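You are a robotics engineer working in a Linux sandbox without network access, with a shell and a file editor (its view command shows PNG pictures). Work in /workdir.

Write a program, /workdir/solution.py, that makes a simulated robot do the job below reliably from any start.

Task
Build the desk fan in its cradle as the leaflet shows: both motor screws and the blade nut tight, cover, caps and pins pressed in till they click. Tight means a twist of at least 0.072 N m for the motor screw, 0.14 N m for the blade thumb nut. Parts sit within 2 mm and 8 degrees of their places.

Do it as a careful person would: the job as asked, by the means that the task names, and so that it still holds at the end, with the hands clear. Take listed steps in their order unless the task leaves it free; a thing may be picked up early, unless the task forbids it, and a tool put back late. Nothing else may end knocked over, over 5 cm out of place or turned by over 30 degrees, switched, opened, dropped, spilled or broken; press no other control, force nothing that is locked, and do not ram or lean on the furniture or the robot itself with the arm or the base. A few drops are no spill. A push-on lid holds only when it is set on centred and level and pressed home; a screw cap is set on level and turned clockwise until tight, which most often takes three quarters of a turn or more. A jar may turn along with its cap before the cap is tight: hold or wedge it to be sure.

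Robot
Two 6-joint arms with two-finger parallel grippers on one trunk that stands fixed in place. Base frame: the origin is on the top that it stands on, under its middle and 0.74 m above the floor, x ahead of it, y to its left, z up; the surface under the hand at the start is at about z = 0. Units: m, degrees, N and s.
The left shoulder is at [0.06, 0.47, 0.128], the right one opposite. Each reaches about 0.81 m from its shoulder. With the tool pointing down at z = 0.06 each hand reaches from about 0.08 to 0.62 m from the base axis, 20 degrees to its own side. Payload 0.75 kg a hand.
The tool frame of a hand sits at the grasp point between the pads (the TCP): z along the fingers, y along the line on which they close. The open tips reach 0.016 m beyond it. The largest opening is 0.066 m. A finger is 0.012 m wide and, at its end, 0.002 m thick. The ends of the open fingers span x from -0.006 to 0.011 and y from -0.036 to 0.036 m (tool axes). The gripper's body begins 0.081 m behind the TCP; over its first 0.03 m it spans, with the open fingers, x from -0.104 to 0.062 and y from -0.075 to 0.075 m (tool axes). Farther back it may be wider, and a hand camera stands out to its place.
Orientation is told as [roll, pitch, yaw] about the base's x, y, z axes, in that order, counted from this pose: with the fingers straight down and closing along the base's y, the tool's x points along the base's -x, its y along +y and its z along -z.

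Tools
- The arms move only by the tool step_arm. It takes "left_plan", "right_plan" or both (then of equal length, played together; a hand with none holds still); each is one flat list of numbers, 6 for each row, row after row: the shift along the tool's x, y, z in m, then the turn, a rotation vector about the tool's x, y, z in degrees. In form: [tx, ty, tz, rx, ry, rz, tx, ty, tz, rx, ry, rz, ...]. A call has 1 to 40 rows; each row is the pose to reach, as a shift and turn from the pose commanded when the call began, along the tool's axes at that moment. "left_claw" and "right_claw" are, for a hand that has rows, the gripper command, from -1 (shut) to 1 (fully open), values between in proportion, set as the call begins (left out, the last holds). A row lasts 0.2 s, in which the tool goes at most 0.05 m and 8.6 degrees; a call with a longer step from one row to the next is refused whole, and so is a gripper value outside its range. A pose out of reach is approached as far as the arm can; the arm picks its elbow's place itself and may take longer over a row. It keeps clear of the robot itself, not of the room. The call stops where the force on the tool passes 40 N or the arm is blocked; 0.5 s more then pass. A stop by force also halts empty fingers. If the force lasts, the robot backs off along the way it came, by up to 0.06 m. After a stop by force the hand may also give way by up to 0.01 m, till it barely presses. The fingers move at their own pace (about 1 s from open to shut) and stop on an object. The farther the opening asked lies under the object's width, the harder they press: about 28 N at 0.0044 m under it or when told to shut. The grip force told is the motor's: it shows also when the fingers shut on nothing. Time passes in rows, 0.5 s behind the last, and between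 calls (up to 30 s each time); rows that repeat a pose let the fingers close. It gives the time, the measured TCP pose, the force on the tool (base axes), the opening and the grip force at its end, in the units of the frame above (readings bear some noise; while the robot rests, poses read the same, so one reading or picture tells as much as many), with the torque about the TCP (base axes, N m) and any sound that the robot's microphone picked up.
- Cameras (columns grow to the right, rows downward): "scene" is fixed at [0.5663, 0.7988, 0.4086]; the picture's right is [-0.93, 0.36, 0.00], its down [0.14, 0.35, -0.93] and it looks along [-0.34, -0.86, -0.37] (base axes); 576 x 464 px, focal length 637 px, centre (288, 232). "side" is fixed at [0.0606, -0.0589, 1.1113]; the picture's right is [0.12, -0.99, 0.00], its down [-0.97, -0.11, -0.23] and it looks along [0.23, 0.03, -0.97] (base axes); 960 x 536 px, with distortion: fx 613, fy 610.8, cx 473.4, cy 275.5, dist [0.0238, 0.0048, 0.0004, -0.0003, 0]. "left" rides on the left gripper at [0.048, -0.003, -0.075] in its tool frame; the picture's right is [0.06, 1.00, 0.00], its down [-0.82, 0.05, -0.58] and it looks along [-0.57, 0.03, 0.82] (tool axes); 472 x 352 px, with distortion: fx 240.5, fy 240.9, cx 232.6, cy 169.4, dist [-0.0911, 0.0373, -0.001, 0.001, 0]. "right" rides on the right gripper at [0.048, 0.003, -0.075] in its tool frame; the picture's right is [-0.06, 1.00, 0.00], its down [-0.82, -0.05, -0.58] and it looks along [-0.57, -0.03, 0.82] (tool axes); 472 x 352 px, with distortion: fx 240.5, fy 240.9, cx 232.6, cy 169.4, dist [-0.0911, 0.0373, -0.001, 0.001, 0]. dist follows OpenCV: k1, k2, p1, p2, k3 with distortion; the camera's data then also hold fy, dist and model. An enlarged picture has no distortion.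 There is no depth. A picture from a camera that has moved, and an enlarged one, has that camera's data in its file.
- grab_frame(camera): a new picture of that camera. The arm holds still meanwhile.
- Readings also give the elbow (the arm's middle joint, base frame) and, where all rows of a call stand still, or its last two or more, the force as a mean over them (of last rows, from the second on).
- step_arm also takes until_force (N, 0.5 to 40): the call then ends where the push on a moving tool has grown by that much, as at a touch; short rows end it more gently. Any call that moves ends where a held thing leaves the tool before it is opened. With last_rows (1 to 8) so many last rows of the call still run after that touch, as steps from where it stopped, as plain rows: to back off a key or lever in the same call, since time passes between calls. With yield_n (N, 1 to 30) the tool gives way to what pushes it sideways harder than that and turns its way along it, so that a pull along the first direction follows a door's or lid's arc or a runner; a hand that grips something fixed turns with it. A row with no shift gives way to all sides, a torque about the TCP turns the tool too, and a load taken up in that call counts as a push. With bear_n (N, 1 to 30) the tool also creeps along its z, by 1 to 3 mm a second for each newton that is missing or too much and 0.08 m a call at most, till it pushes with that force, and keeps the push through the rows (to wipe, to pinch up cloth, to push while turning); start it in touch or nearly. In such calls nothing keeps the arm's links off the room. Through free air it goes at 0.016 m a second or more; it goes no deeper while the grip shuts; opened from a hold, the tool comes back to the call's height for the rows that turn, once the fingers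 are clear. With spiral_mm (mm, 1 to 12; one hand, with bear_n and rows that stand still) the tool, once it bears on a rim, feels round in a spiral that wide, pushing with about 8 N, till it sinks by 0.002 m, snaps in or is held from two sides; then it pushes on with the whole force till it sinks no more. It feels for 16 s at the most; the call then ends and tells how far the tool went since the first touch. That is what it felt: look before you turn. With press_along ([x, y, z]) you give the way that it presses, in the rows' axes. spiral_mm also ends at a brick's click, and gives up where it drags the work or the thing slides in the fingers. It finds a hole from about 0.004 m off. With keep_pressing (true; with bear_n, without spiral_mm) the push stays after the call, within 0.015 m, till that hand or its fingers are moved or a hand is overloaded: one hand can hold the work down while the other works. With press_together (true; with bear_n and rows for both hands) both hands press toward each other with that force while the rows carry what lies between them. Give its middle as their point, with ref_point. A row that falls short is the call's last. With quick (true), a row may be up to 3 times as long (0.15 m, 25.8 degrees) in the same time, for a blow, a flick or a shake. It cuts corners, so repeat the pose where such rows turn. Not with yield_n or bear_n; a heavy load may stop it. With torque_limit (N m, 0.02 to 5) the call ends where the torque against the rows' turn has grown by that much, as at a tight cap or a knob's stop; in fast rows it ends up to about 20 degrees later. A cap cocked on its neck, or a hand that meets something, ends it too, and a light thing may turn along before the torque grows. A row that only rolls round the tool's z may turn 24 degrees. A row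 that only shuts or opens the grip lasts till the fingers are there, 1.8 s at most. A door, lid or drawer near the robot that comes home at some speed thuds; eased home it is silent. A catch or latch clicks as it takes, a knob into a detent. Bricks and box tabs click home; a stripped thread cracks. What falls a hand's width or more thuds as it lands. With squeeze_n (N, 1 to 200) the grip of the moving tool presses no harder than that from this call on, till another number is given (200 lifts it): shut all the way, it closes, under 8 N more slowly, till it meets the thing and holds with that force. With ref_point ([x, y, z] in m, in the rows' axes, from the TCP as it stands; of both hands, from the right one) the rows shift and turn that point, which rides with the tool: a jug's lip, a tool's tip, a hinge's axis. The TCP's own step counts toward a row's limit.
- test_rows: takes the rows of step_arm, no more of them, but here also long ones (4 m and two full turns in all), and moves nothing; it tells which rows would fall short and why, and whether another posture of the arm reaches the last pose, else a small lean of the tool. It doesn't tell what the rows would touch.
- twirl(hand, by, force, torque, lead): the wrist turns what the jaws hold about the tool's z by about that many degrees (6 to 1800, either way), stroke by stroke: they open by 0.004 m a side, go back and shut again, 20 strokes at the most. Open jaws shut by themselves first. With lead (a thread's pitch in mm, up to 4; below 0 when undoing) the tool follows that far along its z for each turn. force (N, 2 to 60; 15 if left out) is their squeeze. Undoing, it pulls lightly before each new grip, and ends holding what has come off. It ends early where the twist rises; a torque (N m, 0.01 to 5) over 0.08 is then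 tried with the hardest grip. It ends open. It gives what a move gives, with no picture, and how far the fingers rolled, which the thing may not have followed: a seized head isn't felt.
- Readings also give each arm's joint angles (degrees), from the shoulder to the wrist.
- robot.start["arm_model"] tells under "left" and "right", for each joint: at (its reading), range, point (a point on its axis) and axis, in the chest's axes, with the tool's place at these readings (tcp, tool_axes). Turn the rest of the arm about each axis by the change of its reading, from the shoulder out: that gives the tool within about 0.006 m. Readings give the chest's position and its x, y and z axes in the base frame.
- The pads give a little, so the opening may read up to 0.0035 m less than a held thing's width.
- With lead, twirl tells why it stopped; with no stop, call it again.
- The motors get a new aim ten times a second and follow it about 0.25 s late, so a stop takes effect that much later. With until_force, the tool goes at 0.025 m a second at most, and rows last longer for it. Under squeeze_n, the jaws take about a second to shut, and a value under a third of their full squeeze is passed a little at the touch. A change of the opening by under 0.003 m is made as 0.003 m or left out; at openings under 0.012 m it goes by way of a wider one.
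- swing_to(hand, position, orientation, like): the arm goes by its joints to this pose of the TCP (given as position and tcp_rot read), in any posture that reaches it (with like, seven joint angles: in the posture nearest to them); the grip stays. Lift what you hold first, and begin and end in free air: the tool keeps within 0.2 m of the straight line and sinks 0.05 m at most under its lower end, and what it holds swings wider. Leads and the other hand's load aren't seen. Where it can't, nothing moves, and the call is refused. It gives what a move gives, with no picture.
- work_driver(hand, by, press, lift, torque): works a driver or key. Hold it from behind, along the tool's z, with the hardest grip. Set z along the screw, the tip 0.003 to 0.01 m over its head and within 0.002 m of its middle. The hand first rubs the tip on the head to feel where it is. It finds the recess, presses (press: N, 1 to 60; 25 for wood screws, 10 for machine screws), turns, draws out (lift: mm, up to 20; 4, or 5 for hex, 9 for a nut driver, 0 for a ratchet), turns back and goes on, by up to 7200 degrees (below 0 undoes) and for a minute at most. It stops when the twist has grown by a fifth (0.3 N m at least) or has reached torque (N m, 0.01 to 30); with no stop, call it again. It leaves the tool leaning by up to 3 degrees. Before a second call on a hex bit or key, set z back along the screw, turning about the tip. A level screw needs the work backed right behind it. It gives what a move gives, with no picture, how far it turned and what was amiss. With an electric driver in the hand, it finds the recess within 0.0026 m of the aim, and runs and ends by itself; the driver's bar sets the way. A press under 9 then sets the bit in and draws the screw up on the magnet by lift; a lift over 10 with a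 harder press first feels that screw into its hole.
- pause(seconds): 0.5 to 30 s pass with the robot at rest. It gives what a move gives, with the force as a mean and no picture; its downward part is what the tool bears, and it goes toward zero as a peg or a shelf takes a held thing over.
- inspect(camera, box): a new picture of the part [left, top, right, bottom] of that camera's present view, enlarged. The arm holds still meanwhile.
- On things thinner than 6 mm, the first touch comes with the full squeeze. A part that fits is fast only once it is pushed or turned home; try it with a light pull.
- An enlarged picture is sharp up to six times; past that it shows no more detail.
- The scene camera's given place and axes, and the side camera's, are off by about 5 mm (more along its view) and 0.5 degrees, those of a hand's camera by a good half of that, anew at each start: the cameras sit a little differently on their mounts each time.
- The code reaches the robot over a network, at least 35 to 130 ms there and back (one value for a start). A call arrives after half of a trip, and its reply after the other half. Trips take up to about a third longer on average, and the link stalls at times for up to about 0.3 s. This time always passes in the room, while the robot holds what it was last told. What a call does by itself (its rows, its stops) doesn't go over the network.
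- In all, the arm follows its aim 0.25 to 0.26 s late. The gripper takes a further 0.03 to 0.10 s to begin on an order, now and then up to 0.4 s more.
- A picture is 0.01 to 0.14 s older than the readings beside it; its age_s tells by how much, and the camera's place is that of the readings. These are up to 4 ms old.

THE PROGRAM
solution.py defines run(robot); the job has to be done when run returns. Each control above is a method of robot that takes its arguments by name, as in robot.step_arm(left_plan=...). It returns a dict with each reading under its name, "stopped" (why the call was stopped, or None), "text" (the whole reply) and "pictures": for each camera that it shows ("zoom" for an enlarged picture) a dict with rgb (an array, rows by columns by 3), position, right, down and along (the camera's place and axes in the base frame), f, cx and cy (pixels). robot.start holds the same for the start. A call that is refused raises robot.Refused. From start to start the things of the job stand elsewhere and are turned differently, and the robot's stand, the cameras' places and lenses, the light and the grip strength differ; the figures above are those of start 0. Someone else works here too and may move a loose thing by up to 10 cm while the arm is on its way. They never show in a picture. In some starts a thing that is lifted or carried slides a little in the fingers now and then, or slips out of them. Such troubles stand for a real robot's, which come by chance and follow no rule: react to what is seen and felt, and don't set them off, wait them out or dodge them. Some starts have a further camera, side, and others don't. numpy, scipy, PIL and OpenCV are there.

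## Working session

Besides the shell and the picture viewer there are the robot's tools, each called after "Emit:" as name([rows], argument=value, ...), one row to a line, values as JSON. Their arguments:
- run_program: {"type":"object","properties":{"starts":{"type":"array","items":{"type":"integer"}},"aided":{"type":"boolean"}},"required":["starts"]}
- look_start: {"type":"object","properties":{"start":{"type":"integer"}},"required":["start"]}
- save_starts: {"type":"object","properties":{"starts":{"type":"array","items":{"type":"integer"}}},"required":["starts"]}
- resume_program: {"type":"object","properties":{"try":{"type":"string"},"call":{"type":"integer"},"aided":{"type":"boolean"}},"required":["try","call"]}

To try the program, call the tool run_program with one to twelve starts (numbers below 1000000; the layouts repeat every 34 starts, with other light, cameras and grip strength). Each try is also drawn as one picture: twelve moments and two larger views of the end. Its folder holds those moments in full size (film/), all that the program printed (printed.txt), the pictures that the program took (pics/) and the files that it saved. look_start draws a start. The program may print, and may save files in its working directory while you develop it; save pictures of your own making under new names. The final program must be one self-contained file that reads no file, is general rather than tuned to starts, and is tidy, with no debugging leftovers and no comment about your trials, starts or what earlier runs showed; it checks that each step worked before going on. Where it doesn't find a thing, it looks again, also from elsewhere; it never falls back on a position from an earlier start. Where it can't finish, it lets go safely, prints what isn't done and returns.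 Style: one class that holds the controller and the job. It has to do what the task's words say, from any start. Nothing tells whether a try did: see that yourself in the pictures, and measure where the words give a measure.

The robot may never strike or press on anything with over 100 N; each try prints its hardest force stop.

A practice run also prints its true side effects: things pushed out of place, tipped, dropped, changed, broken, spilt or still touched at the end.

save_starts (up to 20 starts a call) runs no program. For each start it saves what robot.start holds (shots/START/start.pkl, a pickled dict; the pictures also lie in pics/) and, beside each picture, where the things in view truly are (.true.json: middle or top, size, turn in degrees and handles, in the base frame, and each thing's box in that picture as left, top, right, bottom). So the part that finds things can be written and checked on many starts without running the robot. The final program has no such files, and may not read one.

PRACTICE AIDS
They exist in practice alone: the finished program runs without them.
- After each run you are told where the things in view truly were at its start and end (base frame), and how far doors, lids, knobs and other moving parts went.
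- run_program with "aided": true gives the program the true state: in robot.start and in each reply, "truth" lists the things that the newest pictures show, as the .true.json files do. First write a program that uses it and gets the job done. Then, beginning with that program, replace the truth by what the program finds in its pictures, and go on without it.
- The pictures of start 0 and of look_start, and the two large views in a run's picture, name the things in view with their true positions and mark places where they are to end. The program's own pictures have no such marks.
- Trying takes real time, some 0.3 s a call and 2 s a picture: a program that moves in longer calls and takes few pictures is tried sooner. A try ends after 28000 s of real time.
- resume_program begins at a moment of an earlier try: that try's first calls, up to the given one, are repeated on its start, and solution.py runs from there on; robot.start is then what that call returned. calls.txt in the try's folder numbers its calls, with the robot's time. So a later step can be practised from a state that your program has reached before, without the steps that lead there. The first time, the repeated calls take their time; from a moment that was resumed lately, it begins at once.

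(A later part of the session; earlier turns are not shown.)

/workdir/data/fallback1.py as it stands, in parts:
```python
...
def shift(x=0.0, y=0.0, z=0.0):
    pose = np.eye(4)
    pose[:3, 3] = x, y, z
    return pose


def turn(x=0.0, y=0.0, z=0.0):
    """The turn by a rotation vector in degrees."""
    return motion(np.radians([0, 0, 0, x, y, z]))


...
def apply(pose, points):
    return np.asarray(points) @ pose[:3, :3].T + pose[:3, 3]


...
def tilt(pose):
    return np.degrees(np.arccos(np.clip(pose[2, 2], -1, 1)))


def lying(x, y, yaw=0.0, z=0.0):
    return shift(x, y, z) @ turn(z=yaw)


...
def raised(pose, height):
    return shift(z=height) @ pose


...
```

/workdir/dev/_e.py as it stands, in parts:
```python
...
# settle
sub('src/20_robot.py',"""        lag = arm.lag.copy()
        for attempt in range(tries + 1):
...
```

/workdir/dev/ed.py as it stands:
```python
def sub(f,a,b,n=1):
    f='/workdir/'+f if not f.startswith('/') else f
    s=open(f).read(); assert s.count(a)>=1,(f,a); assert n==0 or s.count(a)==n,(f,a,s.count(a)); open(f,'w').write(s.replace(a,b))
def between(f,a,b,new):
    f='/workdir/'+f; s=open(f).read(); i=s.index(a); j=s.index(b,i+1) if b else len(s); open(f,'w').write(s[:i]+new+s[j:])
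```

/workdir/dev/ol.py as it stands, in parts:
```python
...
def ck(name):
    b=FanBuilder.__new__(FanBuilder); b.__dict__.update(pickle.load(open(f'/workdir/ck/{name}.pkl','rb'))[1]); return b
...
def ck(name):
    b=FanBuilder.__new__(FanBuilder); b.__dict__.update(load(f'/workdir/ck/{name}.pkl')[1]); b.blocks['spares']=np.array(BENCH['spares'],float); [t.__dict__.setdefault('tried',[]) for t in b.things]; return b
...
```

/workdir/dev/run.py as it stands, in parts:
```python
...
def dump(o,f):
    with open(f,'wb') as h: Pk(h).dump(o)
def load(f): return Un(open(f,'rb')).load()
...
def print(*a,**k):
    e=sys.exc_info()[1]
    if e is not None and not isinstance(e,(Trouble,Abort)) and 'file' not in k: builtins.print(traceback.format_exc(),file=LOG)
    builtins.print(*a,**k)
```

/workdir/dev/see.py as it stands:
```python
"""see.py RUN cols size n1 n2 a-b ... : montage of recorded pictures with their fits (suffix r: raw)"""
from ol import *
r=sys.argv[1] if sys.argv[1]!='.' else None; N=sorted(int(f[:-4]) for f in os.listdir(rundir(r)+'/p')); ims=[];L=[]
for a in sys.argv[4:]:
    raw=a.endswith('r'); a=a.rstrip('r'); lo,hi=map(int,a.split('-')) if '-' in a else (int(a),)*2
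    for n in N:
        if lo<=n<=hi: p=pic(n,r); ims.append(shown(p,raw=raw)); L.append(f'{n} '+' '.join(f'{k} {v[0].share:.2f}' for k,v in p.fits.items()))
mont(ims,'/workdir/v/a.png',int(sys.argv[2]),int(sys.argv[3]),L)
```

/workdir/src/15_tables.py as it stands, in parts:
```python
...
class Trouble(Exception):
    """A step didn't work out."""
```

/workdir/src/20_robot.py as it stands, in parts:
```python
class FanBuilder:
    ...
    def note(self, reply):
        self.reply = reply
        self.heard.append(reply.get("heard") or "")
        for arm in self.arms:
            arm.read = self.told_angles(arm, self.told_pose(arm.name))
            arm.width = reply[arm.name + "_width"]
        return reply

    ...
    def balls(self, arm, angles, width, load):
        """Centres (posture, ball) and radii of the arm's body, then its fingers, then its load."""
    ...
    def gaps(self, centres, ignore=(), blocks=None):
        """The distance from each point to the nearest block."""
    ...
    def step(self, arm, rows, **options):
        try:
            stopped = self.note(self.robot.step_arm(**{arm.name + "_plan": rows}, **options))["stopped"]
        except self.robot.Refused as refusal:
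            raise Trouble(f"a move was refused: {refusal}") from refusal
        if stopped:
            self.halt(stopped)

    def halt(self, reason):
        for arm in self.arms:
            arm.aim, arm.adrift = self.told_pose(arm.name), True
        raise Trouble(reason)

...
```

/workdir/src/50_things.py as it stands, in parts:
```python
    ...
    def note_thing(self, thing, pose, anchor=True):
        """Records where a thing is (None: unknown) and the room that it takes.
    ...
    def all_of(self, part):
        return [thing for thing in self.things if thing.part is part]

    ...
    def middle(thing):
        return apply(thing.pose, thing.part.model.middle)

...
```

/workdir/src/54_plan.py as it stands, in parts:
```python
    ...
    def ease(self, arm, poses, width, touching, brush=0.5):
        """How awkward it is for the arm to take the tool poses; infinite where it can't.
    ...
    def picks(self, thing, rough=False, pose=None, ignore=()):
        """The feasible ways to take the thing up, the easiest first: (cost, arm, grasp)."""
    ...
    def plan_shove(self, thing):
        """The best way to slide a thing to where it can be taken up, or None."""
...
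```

```bash
cd /workdir; dev/lq 081_start76 400 | cut -c1-220 | sed -n '/detect speed wheel/,$p' | head -60; echo; dev/lt 081_start70 "passed its limit" 14 12 1 | cut -c1-200
```

```text
[1171 1816s] check_load push pin w 0.0117 share 0.97 ex 0.62 n 65 moved [0.88 0.77 1.79 0.44 -0.52 -0. ] ERR [0.1 -3.6 2.4]
[1171 1816s] >> insert push pin [58.41 -28.57 53.21 -0.01 -0.04 -39.91]
[1174 1830s] check_load push pin w 0.0117 share 0.88 ex 0.73 n 61 moved [0.62 0.48 -0.18 0.3 -0.55 -0. ] ERR [0.8 -1. 1.5]
[1176 1832s] check_load push pin w 0.0117 share 0.93 ex 0.65 n 64 moved [0.85 0.73 0.7 0.59 -0.73 0. ] ERR [1.2 -1.6 3.2]
[1184 1840s] settle 0.19
[1187 1845s] lower 0.8 off [2.62 -0.68 0.84 0.16 -0.86 0.39] xy [1.57 -2.2 ]
[1193 1855s] settle 0.78
[1198 1862s] TEXT heard: snap
[1200 1864s] press [1.3, -0.6, -1.2, -1.4, -7.8, -8.2, -8.2]
[1202 1867s] thumb push pin 15 True
[1202 1867s] >> pick push pin 16 right lean 20 at [157.86 -134.85 1.27]
[1216 1880s] locate push pin 16 True share 0.95 ex 0.62 n 87 moved [0.35 -0.13 -0.28 -0.23 -0.39 0. ] ERR [0.4 -0.5 0.4]
[1218 1882s] locate push pin 16 True share 0.95 ex 0.77 n 66 moved [0.58 -0.13 1.4 0.11 0.06 -0. ] ERR [-0.2 0.4 1.5]
[1228 1892s] settle 1.49
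[1231 1896s] TROUBLE stopped in row 3 (right hand): the force on the tool passed its limit at 40 N (the readings are from after the stop); the command
[1231 1896s] >> recover
[1236 1902s] >> find push pin 16
[1241 1912s] examine [151. -122.] [0] (12,) like 0.77 -> push pin [151.12 -122.17 8.31] tilt 64 yaw 117 ERR [0.1 -0.2 0.3]
[1241 1912s] >> pick push pin 16 right lean 10 at [157.69 -135.03 1.42]
[1255 1932s] locate push pin 16 True share 0.98 ex 0.61 n 146 moved [-0.15 0.27 -0.19 0.44 0.23 0. ] ERR [0.3 -0.2 0.2]
[1257 1933s] locate push pin 16 True share 0.93 ex 0.70 n 140 moved [0.04 -0.28 0.1 -0.24 0.11 -0. ] ERR [0.1 -0.3 0.4]
[1259 1935s] settle 0.76
[1260 1937s] settle 0.60
[1263 1940s] check_load push pin w 0.0117 share 0.94 ex 0.78 n 116 moved [0.23 -0.08 -0.43 0.23 0.02 0. ] ERR [-1.2 -1.1 -0. ]
[1263 1940s] >> insert push pin [-57.99 -28.75 53.14 0.05 -0.04 -159.91]
[1266 1952s] check_load push pin w 0.0117 share 0.96 ex 0.79 n 120 moved [0.39 -0.17 -0.48 0.07 -0.02 0. ] ERR [0.8 0.1 1.7]
[1268 1954s] check_load push pin w 0.0117 share 0.96 ex 0.77 n 119 moved [0.88 -0.13 -0.48 0.16 -0.46 -0. ] ERR [0.3 -0.4 1.2]
```

```bash
cd /workdir; grep -m2 "out of reach" runs/081_start73/log.txt; grep -l "out of reach, app" runs/0[6-8]*/log.txt; awk '$1>=878 && $1<=900' runs/081_start73/joints.txt | awk '{printf "%s %s %s | goal",$1,$2,$3; for(i=12;i<=17;i++) printf " %.1f",$i; printf " | got-goal"; for(i=18;i<=23;i++) printf " %.2f",$i-$(i-6); printf " | aim-got"; for(i=24;i<=29;i++) printf " %.2f",$i-$(i-6); print ""}'; echo; awk '$1>=1140 && $1<=1160' runs/081_start73/joints.txt | awk '{printf "%s %s %s | goal",$1,$2,$3; for(i=12;i<=17;i++) printf " %.1f",$i; printf " | got-goal"; for(i=18;i<=23;i++) printf " %.2f",$i-$(i-6); printf " | aim-got"; for(i=24;i<=29;i++)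 printf " %.2f",$i-$(i-6); print ""}'
```

```text
[882 1507s 1019r] TEXT right hand out of reach, approached as far as the arm can: row 2 (row 2: the arm would meet the robot's body; short by 0.006 m and 0.0 degrees)
[883 1508s 1019r] TEXT right hand out of reach, approached as far as the arm can: row 1 (row 1: the arm would meet the robot's body; short by 0.004 m and 1.0 degrees)
runs/064_start18/log.txt
runs/064_start2/log.txt
runs/076_start22/log.txt
runs/077_start54/log.txt
runs/081_start73/log.txt
878 right pick | goal 4.4 -13.1 145.8 -17.9 60.3 -42.9 | got-goal -0.12 0.15 -0.01 0.06 -0.18 -0.15 | aim-got -0.04 -0.01 -0.03 -0.12 -0.01 0.17
880 right settle | goal 4.1 -12.0 146.6 -18.5 58.5 -42.3 | got-goal 0.04 0.13 -0.24 0.15 0.16 -0.26 | aim-got -0.13 -0.06 0.18 -0.21 -0.21 0.33
881 right settle | goal 4.1 -12.0 146.6 -18.5 58.5 -42.3 | got-goal -0.11 -0.26 0.01 0.00 0.00 0.28 | aim-got 0.02 -0.74 0.02 -0.18 -0.14 -0.01
882 right pick | goal 3.3 -10.4 147.8 -19.4 55.6 -41.9 | got-goal 0.60 -1.95 -0.87 0.84 2.13 -0.14 | aim-got -0.59 1.84 0.91 -0.87 -2.03 0.12
883 right settle | goal 3.3 -10.4 147.8 -19.4 55.6 -41.9 | got-goal 0.63 -1.92 -0.85 0.78 2.16 -0.09 | aim-got -0.91 2.40 1.25 -1.18 -2.55 0.09
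884 right settle | goal 3.3 -10.4 147.8 -19.4 55.6 -41.9 | got-goal 0.58 -1.87 -0.87 0.83 2.17 -0.14 | aim-got -1.09 2.94 1.61 -1.47 -2.98 0.15
885 right settle | goal 3.3 -10.4 147.8 -19.4 55.6 -41.9 | got-goal 0.58 -1.89 -0.82 0.83 2.14 -0.13 | aim-got -1.29 3.53 1.93 -1.72 -3.39 0.14
886 right recover | goal 3.9 -12.3 147.0 -18.6 57.8 -42.0 | got-goal 0.90 -2.80 -1.49 1.18 3.03 -0.25 | aim-got -0.99 2.57 1.41 -1.37 -3.12 0.11
890 right go_and_see | goal 5.8 -30.8 134.8 -19.5 85.8 -62.4 | got-goal 0.92 -1.52 -2.68 0.37 2.39 0.65 | aim-got -0.97 0.88 2.07 -0.98 -2.34 -0.55
893 right fetch | goal 66.8 8.6 106.0 -33.8 57.8 85.0 | got-goal -0.34 0.23 -2.31 -1.26 2.19 -1.14 | aim-got -0.10 1.02 1.97 0.71 -2.54 0.81
896 right pick | goal 13.0 -9.2 139.7 -21.4 72.3 145.6 | got-goal 0.92 -2.45 -1.20 0.86 2.00 0.49 | aim-got -1.36 2.24 2.19 -0.74 -2.88 -0.08
898 right pick | goal 10.9 -6.8 143.1 -23.5 66.5 146.8 | got-goal 0.42 -2.51 -0.41 1.22 1.72 -0.36 | aim-got -1.26 3.39 2.12 -1.42 -3.37 0.27
900 right settle | goal 10.4 -6.1 144.0 -24.0 64.9 147.2 | got-goal 0.17 -2.11 0.00 0.81 1.01 -0.40 | aim-got -1.20 3.60 1.95 -1.57 -3.32 0.40

1144 right pick | goal 53.7 -13.4 152.4 -70.0 31.2 108.4 | got-goal -0.09 -5.63 3.12 6.70 -1.17 -7.39 | aim-got -0.83 2.12 2.03 -1.36 -2.95 1.87
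1146 right pick | goal 50.2 -6.3 151.5 -83.0 27.9 120.2 | got-goal -0.12 -4.71 3.56 8.26 -1.77 -9.24 | aim-got -0.84 3.34 0.50 -1.67 -2.18 2.17
1148 right settle | goal 49.4 -4.6 151.3 -86.5 27.3 123.3 | got-goal -0.17 -4.22 3.13 7.95 -1.66 -9.23 | aim-got -0.71 3.50 0.23 -1.61 -1.82 2.39
1149 right settle | goal 49.4 -4.6 151.3 -86.5 27.3 123.3 | got-goal -0.06 -3.65 2.27 7.39 -1.01 -8.23 | aim-got -0.59 3.47 0.45 -1.80 -1.81 2.22
1150 right settle | goal 49.4 -4.6 151.3 -86.5 27.3 123.3 | got-goal -0.02 -2.83 1.95 6.22 -0.67 -7.10 | aim-got -0.52 3.19 0.35 -1.55 -1.72 2.10
1151 right recover | goal 49.3 -7.5 153.2 -80.3 26.7 116.2 | got-goal -0.13 -4.23 2.49 7.06 -1.17 -7.81 | aim-got -0.63 2.65 1.30 -1.41 -2.07 1.82
1155 right go_and_see | goal 7.0 12.9 111.2 28.5 77.5 -8.1 | got-goal 0.29 -2.73 3.28 0.38 -1.67 2.06 | aim-got -0.59 2.75 0.95 -0.22 -1.62 -1.78
1158 right go_and_see | goal 44.0 9.6 108.5 -15.5 76.8 27.6 | got-goal -0.27 -2.87 1.60 -0.33 0.08 -0.35 | aim-got -0.15 1.52 1.80 0.19 -2.41 0.10
1160 right go_and_see | goal 28.1 29.9 58.8 41.6 100.0 64.5 | got-goal -0.14 0.78 -1.22 0.06 -0.86 2.66 | aim-got -0.28 0.86 2.96 0.00 -0.94 -1.92
```

```bash
cd /workdir; cut -c1-220 runs/081_start76/log.txt | sed -n '/detect speed wheel/,$p' | grep -v "settle" | head -70
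```

```text
[197 306s 287r] detect speed wheel cap [ -74.39 -408.36   -0.14   -0.35   -0.11    0.  ]
[202 350s 324r] examine [ 220. -253.] [0] () like 0.75 -> push pin [ 214.33 -249.46    5.  ] tilt 80 yaw 141 ERR [-0.7 -0.5  0. ]
[206 362s 337r] examine [-78. -82.] [0] () like 0.29 -> None
[211 377s 353r] examine [123. 350.] [0] () like 0.78 -> push pin [121.26 351.52   5.  ] tilt 80 yaw 52 ERR [ 1.3 -0.5 -0. ]
[216 389s 369r] examine [36.  0.] [0] () like 0.87 -> push pin [37.61  3.18 13.  ] tilt 80 yaw 149 ERR [-0.4  0.2  0. ]
[220 403s 383r] examine [148.  10.] [0] () like 0.80 -> push pin [145.38  14.83  11.09] tilt 80 yaw 85 ERR [ 0.4 -0.2  0.1]
[221 408s 384r] CHECKPOINT survey 221
[221 408s 384r] ===== clearing the cradle
[221 408s 386r] >> set_aside push pin 15
[221 408s 388r] >> pick push pin 15 right rough lean 0 at [51.14 -4.9  10.22]
[235 427s 396r] locate push pin 15 True share 0.98 ex 0.92 n 141 moved [ 0.29 -0.12 -0.31  0.02 -0.91  0.  ] ERR [-0.2 -0.1 -0. ]
[237 429s 397r] locate push pin 15 True share 0.96 ex 0.86 n 138 moved [ 0.25  0.05 -0.1   0.01  0.12  0.  ] ERR [-0.  -0.1  0.3]
[245 438s 400r] check_load push pin w 0.0115 share 0.98 ex 0.87 n 109 moved [0.06 0.42 0.22 0.12 0.02 0.  ] ERR [0.2 0.8 0.5]
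[247 442s 403r] check_load push pin w 0.0115 share 0.99 ex 0.77 n 111 moved [ 0.16  0.64  0.24  0.59 -0.12  0.  ] ERR [ 0.3  0.7 -0.3]
[249 446s 404r] lower -0.1 off [-0.16 -0.59  0.08  0.1   0.07  0.21] xy [-0.1  -0.59]
[252 450s 406r] >> find push pin 15
[257 460s 420r] examine [-140.   46.] [0] (12,) like 0.76 -> push pin [-139.7    44.74    5.  ] tilt 80 yaw -179 ERR [0.3 0.7 0. ]
[257 460s 422r] >> set_aside push pin 16
[257 460s 426r] plan_shove None
[257 460s 426r] TROUBLE the fingers can't get at the push pin
[257 460s 426r] >> recover
[257 460s 426r] >> find push pin 16
[263 483s 451r] examine [145.  15.] [ 6. 32. 18.] (12,) like 0.79 -> push pin [145.62  15.12  10.98] tilt 80 yaw 85 ERR [ 0.6  0.1 -0. ]
[263 483s 451r] >> set_aside push pin 16
[263 483s 455r] plan_shove None
[263 483s 455r] TROUBLE the fingers can't get at the push pin
[263 483s 455r] >> recover
[263 483s 455r] >> find push pin 16
[267 507s 480r] examine [146.  15.] [ 6. 32. 18.] (12,) like 0.79 -> push pin [145.5   14.9   10.88] tilt 81 yaw 85 ERR [ 0.5 -0.1 -0.1]
[267 507s 480r] >> set_aside push pin 16
[267 507s 485r] plan_shove None
[267 507s 485r] TROUBLE the fingers can't get at the push pin
[267 507s 485r] >> recover
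[267 507s 485r] >> find push pin 16
[271 532s 512r] examine [146.  15.] [ 6. 32. 18.] (12,) like 0.78 -> push pin [145.44  14.85  10.79] tilt 81 yaw 85 ERR [ 0.4 -0.1 -0.2]
[271 532s 512r] >> set_aside push pin 16
[271 532s 519r] plan_shove 50.1 left 0 [128.32  -5.51  13.66] [185.32  93.22  13.66] lean 20
[271 532s 519r] >> shove push pin 16
[292 583s 535r] STOPPED step_arm stopped in row 11 (left hand): the force on the tool passed its limit at 40 N (the readings are from after the stop); the commanded pose is now the measured one
[292 583s 535r] TROUBLE stopped in row 11 (left hand): the force on the tool passed its limit at 40 N (the readings are from after the stop); the commanded pose is now the measured one
[292 583s 535r] >> recover
[293 584s 535r] anchor left False [ 0.11  0.03 -0.05  0.08  0.04 -0.03] [0.13, 0.26, 0.05]
[297 590s 537r] >> find push pin 16
[299 594s 538r] anchor right False [ 0.01  0.    0.12 -0.   -0.01  0.01] [0.12, -0.04, -0.01]
[303 600s 556r] examine [145.  15.] [ 6. 32. 18.] (12,) like 0.81 -> push pin [145.62  15.13  11.24] tilt 81 yaw 85 ERR [0.6 0.1 0.2]
[303 600s 556r] >> set_aside push pin 16
[303 600s 560r] plan_shove None
[303 600s 560r] TROUBLE the fingers can't get at the push pin
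[303 600s 560r] >> recover
[303 600s 560r] >> find push pin 16
[307 623s 580r] examine [146.  15.] [ 6. 32. 18.] (12,) like 0.79 -> push pin [145.35  14.98  10.95] tilt 81 yaw 85 ERR [ 0.3 -0.  -0.1]
[307 623s 580r] >> set_aside push pin 16
[307 623s 584r] plan_shove None
[307 623s 584r] TROUBLE the fingers can't get at the push pin
[307 623s 584r] >> recover
[307 623s 585r] >> set_aside push pin 16
[307 623s 590r] plan_shove None
[307 623s 590r] TROUBLE the fingers can't get at the push pin
[307 623s 590r] >> recover
[307 623s 590r] >> find push pin 16
[311 652s 612r] examine [145.  15.] [ 6. 32. 18.] (12,) like 0.78 -> push pin [145.42  14.93  10.54] tilt 81 yaw 85 ERR [ 0.4 -0.1 -0.5]
[311 652s 612r] >> set_aside push pin 16
[311 652s 616r] plan_shove None
[311 652s 616r] TROUBLE the fingers can't get at the push pin
[311 652s 616r] >> recover
[311 652s 616r] >> find push pin 16
[315 678s 637r] examine [145.  15.] [ 6. 32. 18.] (12,) like 0.75 -> push pin [145.5   14.75  11.19] tilt 81 yaw 85 ERR [ 0.5 -0.3  0.2]
[315 678s 637r] >> set_aside push pin 16
[315 678s 641r] plan_shove None
[315 678s 641r] TROUBLE the fingers can't get at the push pin
```

```bash
cd /workdir/dev; ls ../runs/081_start76/p | tr '\n' ' ' | tail -c 400; python3 see.py 081_start76 2 600 260-263r 2>&1 | tail -2
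```

```text
pkl 0214.pkl 0216.pkl 0218.pkl 0220.pkl 0223.pkl 0224.pkl 0225.pkl 0226.pkl 0228.pkl 0229.pkl 0230.pkl 0231.pkl 0235.pkl 0237.pkl 0245.pkl 0247.pkl 0255.pkl 0257.pkl 0261.pkl 0263.pkl 0265.pkl 0267.pkl 0269.pkl 0271.pkl 0275.pkl 0276.pkl 0277.pkl 0278.pkl 0280.pkl 0281.pkl 0282.pkl 0283.pkl 0301.pkl 0303.pkl 0305.pkl 0307.pkl 0309.pkl 0311.pkl 0313.pkl 0315.pkl 0317.pkl 0319.pkl 0321.pkl 0323.pkl 
```

View /workdir/v/a.png

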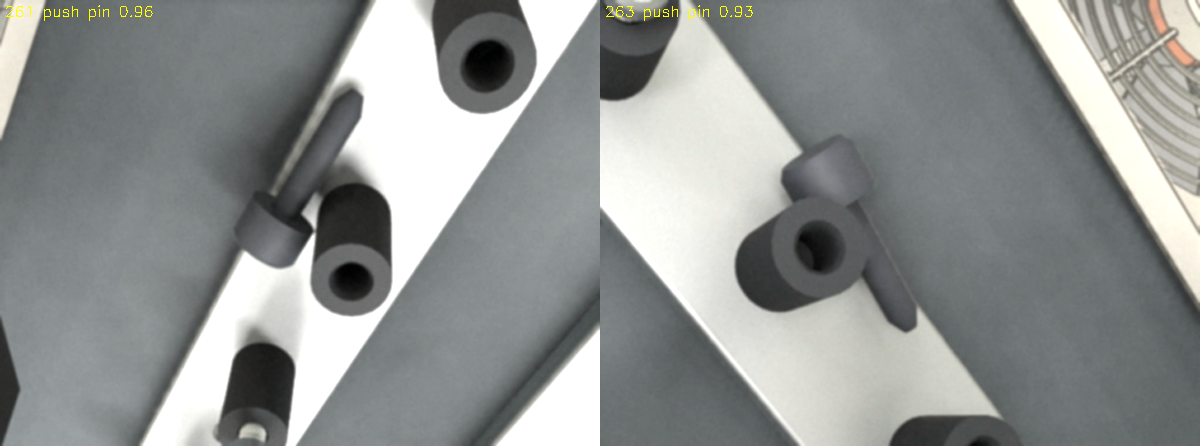

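```bash
cd /workdir/dev; python3 - <<'E'
from ed import *
sub('src/20_robot.py','''        try:
            stopped = self.note(self.robot.step_arm(**{arm.name + "_plan": rows}, **options))["stopped"]
        except self.robot.Refused as refusal:
            raise Trouble(f"a move was refused: {refusal}") from refusal
        if stopped:
            self.halt(stopped)
''','''        try:
            reply = self.note(self.robot.step_arm(**{arm.name + "_plan": rows}, **options))
        except self.robot.Refused as refusal:
            raise Trouble(f"a move was refused: {refusal}") from refusal
        if reply["stopped"] or "out of reach" in reply["text"]:
            self.halt(reply["stopped"] or f"the {arm.name} arm fell short")
''')
E
grep -h "out of reach, app" ../runs/0[5-8]*/log.txt | sed 's/^\[[^]]*\]//' | cut -c1-220 | sort | uniq -c | sort -rn | head -30; grep -h "TEXT" ../runs/0[78]*/log.txt | sed 's/^\[[^]]*\]//; s/[0-9.]\+/N/g' | cut -c1-150 | sort | uniq -c | sort -rn | head -20
cat > rackpins.py <<'E'
from ol import *
import time
def sample(b,rng,box):
    while True:
        x,y,yaw=rng.uniform(*box[0]),rng.uniform(*box[1]),rng.uniform(0,360)
        fix=np.vstack([b.blocks[n] for n in ('rack','plate')])[[0,-1]]
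        u=apply(turn(z=yaw),(1,0,0)); s=np.array([-15,-8,0,8,11.5,14]); r=np.array([2,2.7,2.7,6.45,6.45,6.45])
        pts=np.array([x,y,0])+s[:,None]*u
        fl=np.array([max([0]+[blk[6]-(rr-np.sqrt(max(rr*rr-max(g,0)**2,0))) for blk in fix for g in [b.gaps(p*MM,blocks=blk[None])/MM] if g<rr]) for p,rr in zip(pts,r)])+r
        best=None
        for k in np.linspace(-.6,.6,61):
            z=(fl-k*s).max()
            if best is None or z+k*6<best[0]: best=(z+k*6,z,k)
        _,z,k=best
        X=lying(x*MM,y*MM,yaw)@lie(PIN,z,90-np.degrees(np.arctan(k)))
        B_=PIN.balls[PIN.balls[:,3]>MM]; c=apply(X,B_[:,:3])
        tall=np.vstack([b.blocks['rack'][1:],b.blocks['brackets'],b.blocks['leaflet']])
        g=(b.gaps(c,blocks=tall)-B_[:,3]).min()
        if g>-.0005 and z<16: return X
def base(S=76):
    b=ck(f'{S}_survey')
    for t in b.things[1:]:
        if t.part is not SCREW: b.blocks.pop(t.name,None)
    for a in b.arms: a.read=a.parked.copy()
    return b
if __name__=='__main__':
    b=base(int(sys.argv[3]) if len(sys.argv)>3 else 76); t=b.all_of(PIN)[3]; rng=np.random.default_rng(int(sys.argv[1]))
    print('leaflet',b.blocks['leaflet'][0])
    for k in range(int(sys.argv[2])):
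        X=sample(b,rng,((108,165),(-115,115))); b.note_thing(t,X); t.tried=[]; t0=time.time()
        P=b.picks(t,True); c=min((p[0] for p in P),default=np.inf); s=''
        if c>AWKWARD:
            w=b.plan_shove(t); s='NONE' if w is None else f'shove {w.cost:.0f} lean {180-tilt(w.start):.0f} {apply(w.start,FINGER_ENDS)/MM} -> {apply(w.end,FINGER_ENDS)/MM}'
        print(k,np.round(b.middle(t)/MM),f'tilt {tilt(X):.0f} head {np.degrees(np.arctan2(X[1,2],X[0,2])):.0f} pick {c:.0f} n {len(P)}',s,f'({time.time()-t0:.0f}s)',flush=True)
E
(timeout 500 python3 rackpins.py 1 40 > /tmp/r1.txt 2>&1 &) ; timeout 500 python3 rackpins.py 2 40 > /tmp/r2.txt 2>&1; sleep 15; cat /tmp/r1.txt /tmp/r2.txt | grep -v "pick [0-9] \|pick 1[0-5] "; cat /tmp/r1.txt /tmp/r2.txt | wc -l
```

```text
      3  TEXT right hand out of reach, approached as far as the arm can: row 1 (row 1: the arm would meet the robot's body; short by 0.004 m and 1.0 degrees)
      2  TEXT right hand out of reach, approached as far as the arm can: row 1 (row 1: joint 5, 6 at its end (1 is at the shoulder); short by 0.047 m and 5.0 degrees)
      2  TEXT right hand out of reach, approached as far as the arm can: row 1 (row 1: joint 5, 6 at its end (1 is at the shoulder); short by 0.045 m and 5.0 degrees)
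      1  TEXT right hand out of reach, approached as far as the arm can: row 9 (row 9: joint 6 at its end (1 is at the shoulder); short by 0.008 m and 1.0 degrees)
      1  TEXT right hand out of reach, approached as far as the arm can: row 6 (row 6: joint 5, 6 at its end (1 is at the shoulder); short by 0.038 m and 3.0 degrees)
      1  TEXT right hand out of reach, approached as far as the arm can: row 6 (row 6: joint 5 at its end (1 is at the shoulder); short by 0.048 m and 6.0 degrees)
      1  TEXT right hand out of reach, approached as far as the arm can: row 6 (row 6: joint 5 at its end (1 is at the shoulder); short by 0.031 m and 3.0 degrees)
      1  TEXT right hand out of reach, approached as far as the arm can: row 4 (row 4: joint 5 at its end (1 is at the shoulder); short by 0.012 m and 3.0 degrees)
      1  TEXT right hand out of reach, approached as far as the arm can: row 3 (row 3: joint 5 at its end (1 is at the shoulder); short by 0.029 m and 3.0 degrees)
      1  TEXT right hand out of reach, approached as far as the arm can: row 3 (row 3: joint 2, 5 at its end (1 is at the shoulder); short by 0.037 m and 4.0 degrees)
      1  TEXT right hand out of reach, approached as far as the arm can: row 2 (row 2: the arm would meet the robot's body; short by 0.006 m and 0.0 degrees)
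      1  TEXT right hand out of reach, approached as far as the arm can: row 2 (row 2: joint 5 at its end (1 is at the shoulder); short by 0.038 m and 1.0 degrees)
      1  TEXT right hand out of reach, approached as far as the arm can: row 18 (row 18: joint 6 at its end (1 is at the shoulder); short by 0.011 m and 0.0 degrees)
      1  TEXT right hand out of reach, approached as far as the arm can: row 16 (row 16: joint 6 at its end (1 is at the shoulder); short by 0.008 m and 0.0 degrees)
      1  TEXT right hand out of reach, approached as far as the arm can: row 1 (row 1: the arm can't take that pose from this posture; short by 0.02 m and 6.0 degrees)
      1  TEXT right hand out of reach, approached as far as the arm can: row 1 (row 1: joint 6 at its end (1 is at the shoulder); short by 0.026 m and 7.0 degrees)
      1  TEXT right hand out of reach, approached as far as the arm can: row 1 (row 1: joint 5, 6 at its end (1 is at the shoulder); short by 0.046 m and 6.0 degrees)
      1  TEXT right hand out of reach, approached as far as the arm can: row 1 (row 1: joint 5, 6 at its end (1 is at the shoulder); short by 0.046 m and 5.0 degrees)
      1  TEXT right hand out of reach, approached as far as the arm can: row 1 (row 1: joint 5, 6 at its end (1 is at the shoulder); short by 0.044 m and 5.0 degrees)
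      1  TEXT right hand out of reach, approached as far as the arm can: row 1 (row 1: joint 5 at its end (1 is at the shoulder); short by 0.045 m and 7.0 degrees)
      1  TEXT right hand out of reach, approached as far as the arm can: row 1 (row 1: joint 5 at its end (1 is at the shoulder); short by 0.025 m and 1.0 degrees)
      1  TEXT right hand out of reach, approached as far as the arm can: row 1 (row 1: joint 5 at its end (1 is at the shoulder); short by 0.023 m and 6.0 degrees)
      1  TEXT right hand out of reach, approached as far as the arm can: row 1 (row 1: joint 5 at its end (1 is at the shoulder); short by 0.022 m and 6.0 degrees)
      1  TEXT right hand out of reach, approached as far as the arm can: row 1 (row 1: joint 2, 5 at its end (1 is at the shoulder); short by 0.041 m and 4.0 degrees)
      1  TEXT left hand out of reach, approached as far as the arm can: row 6 (row 6: joint 6 at its end (1 is at the shoulder); short by 0.007 m and 6.0 degrees)
      1  TEXT left hand out of reach, approached as far as the arm can: row 4 (row 4: the arm is stretched; short by 0.006 m and 0.0 degrees)
      1  TEXT left hand out of reach, approached as far as the arm can: row 2 (row 2: the arm is stretched; short by 0.007 m and 0.0 degrees)
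    141  TEXT heard: snap
     48  TEXT heard: click
      4  TEXT right hand out of reach, approached as far as the arm can: row N (row N: the arm would meet the robot's body; short by N m and N degrees)
      4  TEXT heard: thud
      2  TEXT left hand out of reach, approached as far as the arm can: row N (row N: the arm is stretched; short by N m and N degrees)
      1  TEXT left hand out of reach, approached as far as the arm can: row N (row N: joint N at its end (N is at the shoulder); short by N m and N degrees)
leaflet [295.79   6.66  -1.46 102.   213.     0.    26.  ]
21 [149.  35.   9.] tilt 66 head 155 pick inf n 0 shove 31 lean 15 [116.2   39.61   9.2 ] -> [136.2   39.61   9.2 ] (3s)
24 [112. -56.   8.] tilt 69 head -85 pick inf n 0 shove 15 lean 25 [125.02 -86.74   8.89] -> [106.52 -54.69   8.89] (4s)
29 [163.  63.   5.] tilt 80 head -75 pick inf n 0 shove 22 lean 15 [158.65  39.72   8.  ] -> [168.15  56.17   8.  ] (4s)
31 [147.   0.   9.] tilt 88 head 28 pick inf n 0 shove 41 lean 20 [149.04  -8.66  11.08] -> [155.04   1.74  11.08] (2s)
32 [152.   6.   8.] tilt 96 head 54 pick 17 n 2  (0s)
leaflet [295.79   6.66  -1.46 102.   213.     0.    26.  ]
4 [156.  33.   9.] tilt 66 head 146 pick 17 n 2  (0s)
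7 [152. -21.   9.] tilt 87 head 71 pick inf n 0 shove 18 lean 15 [155.3   25.01  11.19] -> [155.3  -13.99  11.19] (2s)
11 [151.  17.   9.] tilt 66 head -138 pick inf n 0 shove 129 lean 25 [163.23  21.86   9.2 ] -> [152.84  15.86   9.2 ] (2s)
30 [163.  48.   5.] tilt 80 head -94 pick inf n 0 shove 30 lean 20 [149.84  44.62   8.  ] -> [166.29  35.12   8.  ] (5s)
34 [150.  88.   9.] tilt 98 head 40 pick inf n 0 shove 22 lean 15 [158.32 109.94   8.96] -> [158.32  97.94   8.96] (2s)
37 [ 150. -105.    9.] tilt 66 head -108 pick 17 n 2  (0s)
39 [154.  26.   8.] tilt 67 head 102 pick inf n 0 shove 25 lean 15 [118.45  36.33   8.92] -> [157.45  36.33   8.92] (2s)
82
```

```bash
cd /workdir/dev; cat > rackpins2.py <<'E'
from rackpins import *
b=base(); t=b.all_of(PIN)[3]; hard=[b.all_of(PIN)[3].pose]
import pickle
if not os.path.exists('/workdir/data/hardpins.pkl'):
    rng=np.random.default_rng(5)
    while len(hard)<24:
        X=sample(b,rng,((108,165),(-115,115))); b.note_thing(t,X)
        if not b.picks(t,True): hard.append(X)
    pickle.dump(hard,open('/workdir/data/hardpins.pkl','wb'))
hard=pickle.load(open('/workdir/data/hardpins.pkl','rb'))
for k,X in list(enumerate(hard))[int(sys.argv[1])::2]:
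    b.note_thing(t,X); X=t.pose; slope=tilt(X); res={}
    for (along,w,depth),skew,lean,roll,closing,arm in itertools.product([(5.5,5.4,2),(10,5.4,2.5),(14,5.4,3),(18,5.4,3.5),(27,12.9,4.5),(27,12.9,2)],(0,22,-22),range(-40,41,20),(0,15,-15),ACROSS,b.arms):
        centre=shift(z=along*MM)@turn(y=slope)@turn(z=skew)
        ends=centre@turn(x=roll)@turn(y=lean)@shift(-lean/20*MM,0,-depth*MM)@turn(z=closing)
        T=X@ends@DOWN@shift(*-FINGER_ENDS); op=(w+7+1.5*(skew!=0))*MM
        c=b.ease(arm,[T,T@shift(z=-.05),raised(T,.025)],op,[t.name],1)
        if c<np.inf:
            key=(along,depth,abs(skew),abs(roll)); res[key]=min(res.get(key,99),round(c))
    print(k,np.round(b.middle(t)/MM),f'tilt {tilt(X):.0f} head {np.degrees(np.arctan2(X[1,2],X[0,2])):.0f}',' '.join(f'{a}/{d}/s{s}/r{r}:{c}' for (a,d,s,r),c in sorted(res.items(),key=lambda x:x[1])[:7]),flush=True)
E
timeout 560 python3 rackpins2.py 0 > /tmp/r1.txt 2>&1;  cat /tmp/r1.txt
```

```text
0 [145.  15.  11.] tilt 80 head 85 10/2.5/s22/r15:10 5.5/2/s22/r15:11 5.5/2/s22/r0:16
2 [157. -51.   9.] tilt 66 head 161 5.5/2/s22/r0:2 10/2.5/s22/r0:2 14/3/s22/r15:3 10/2.5/s22/r15:4 5.5/2/s22/r15:5 14/3/s22/r0:6 18/3.5/s22/r15:6
4 [151.  74.   9.] tilt 66 head 174 5.5/2/s22/r15:4 10/2.5/s22/r15:5 14/3/s22/r15:9 5.5/2/s22/r0:11 18/3.5/s22/r15:13
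6 [154.  38.   9.] tilt 66 head 176 5.5/2/s22/r15:3 10/2.5/s22/r15:3 14/3/s22/r15:6 18/3.5/s22/r15:6
8 [150.  -8.   9.] tilt 66 head 159 5.5/2/s22/r15:6 5.5/2/s22/r0:10 10/2.5/s22/r15:12 14/3/s22/r15:13 18/3.5/s22/r15:14 10/2.5/s22/r0:18
10 [136.  41.  11.] tilt 80 head 6 27/2/s22/r15:13 5.5/2/s0/r0:15 27/4.5/s22/r15:18
12 [163.  64.   5.] tilt 80 head -65 27/2/s22/r15:6 27/4.5/s22/r15:8 27/2/s0/r15:9 10/2.5/s22/r15:17 14/3/s22/r15:20 5.5/2/s22/r15:21
14 [160. 104.   5.] tilt 80 head -78 
16 [156.   9.   8.] tilt 68 head 115 27/2/s22/r15:7 14/3/s22/r0:13 5.5/2/s22/r0:17 10/2.5/s22/r0:17
18 [147.  84.   9.] tilt 89 head 20 27/2/s22/r15:4 27/4.5/s22/r15:5 18/3.5/s22/r15:10
20 [137.  75.  11.] tilt 80 head 136 27/2/s22/r15:8 18/3.5/s22/r15:18 27/4.5/s22/r15:19
22 [138.  74.  11.] tilt 80 head -1 27/2/s22/r15:6 27/4.5/s22/r15:7 27/2/s22/r0:16
```

```bash
cd /workdir/dev; timeout 560 python3 rackpins2.py 1 2>&1
```

```text
1 [ 148. -115.    9.] tilt 66 head -179 5.5/2/s22/r0:3 5.5/2/s22/r15:5 10/2.5/s22/r15:6 10/2.5/s22/r0:6 14/3/s22/r15:9 14/3/s22/r0:12 14/3/s0/r15:15
3 [ 155. -110.    9.] tilt 66 head -160 5.5/2/s22/r0:2 10/2.5/s22/r15:3 5.5/2/s22/r15:4 10/2.5/s22/r0:5 14/3/s22/r15:5 18/3.5/s22/r15:9 10/2.5/s0/r15:13
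5 [158. -19.   8.] tilt 68 head 134 5.5/2/s0/r15:4 5.5/2/s22/r0:4 5.5/2/s22/r15:5 10/2.5/s0/r15:6 10/2.5/s22/r15:6 10/2.5/s22/r0:7 14/3/s22/r15:9
7 [148.  74.   9.] tilt 99 head 2 27/2/s0/r15:5 27/2/s22/r15:5 27/4.5/s22/r15:6 27/4.5/s0/r15:9 18/3.5/s22/r15:10
9 [147.  18.  11.] tilt 80 head 88 27/2/s22/r15:11 5.5/2/s22/r15:12 27/4.5/s22/r15:13 5.5/2/s22/r0:20
11 [154.  44.   8.] tilt 96 head 26 10/2.5/s22/r15:8 14/3/s0/r15:10 18/3.5/s0/r15:10 27/2/s22/r15:10 27/2/s0/r15:11 27/4.5/s22/r15:12 14/3/s22/r15:19
13 [152.  -8.   9.] tilt 66 head -106 
15 [157. -53.   5.] tilt 80 head 75 
17 [156. -16.   6.] tilt 90 head 69 27/2/s22/r0:11
19 [145.  58.  11.] tilt 80 head 85 27/2/s22/r15:7 27/4.5/s22/r15:10 5.5/2/s22/r15:12
21 [138.   4.  11.] tilt 80 head 42 10/2.5/s22/r15:11
23 [154.  57.   8.] tilt 96 head 60 
```

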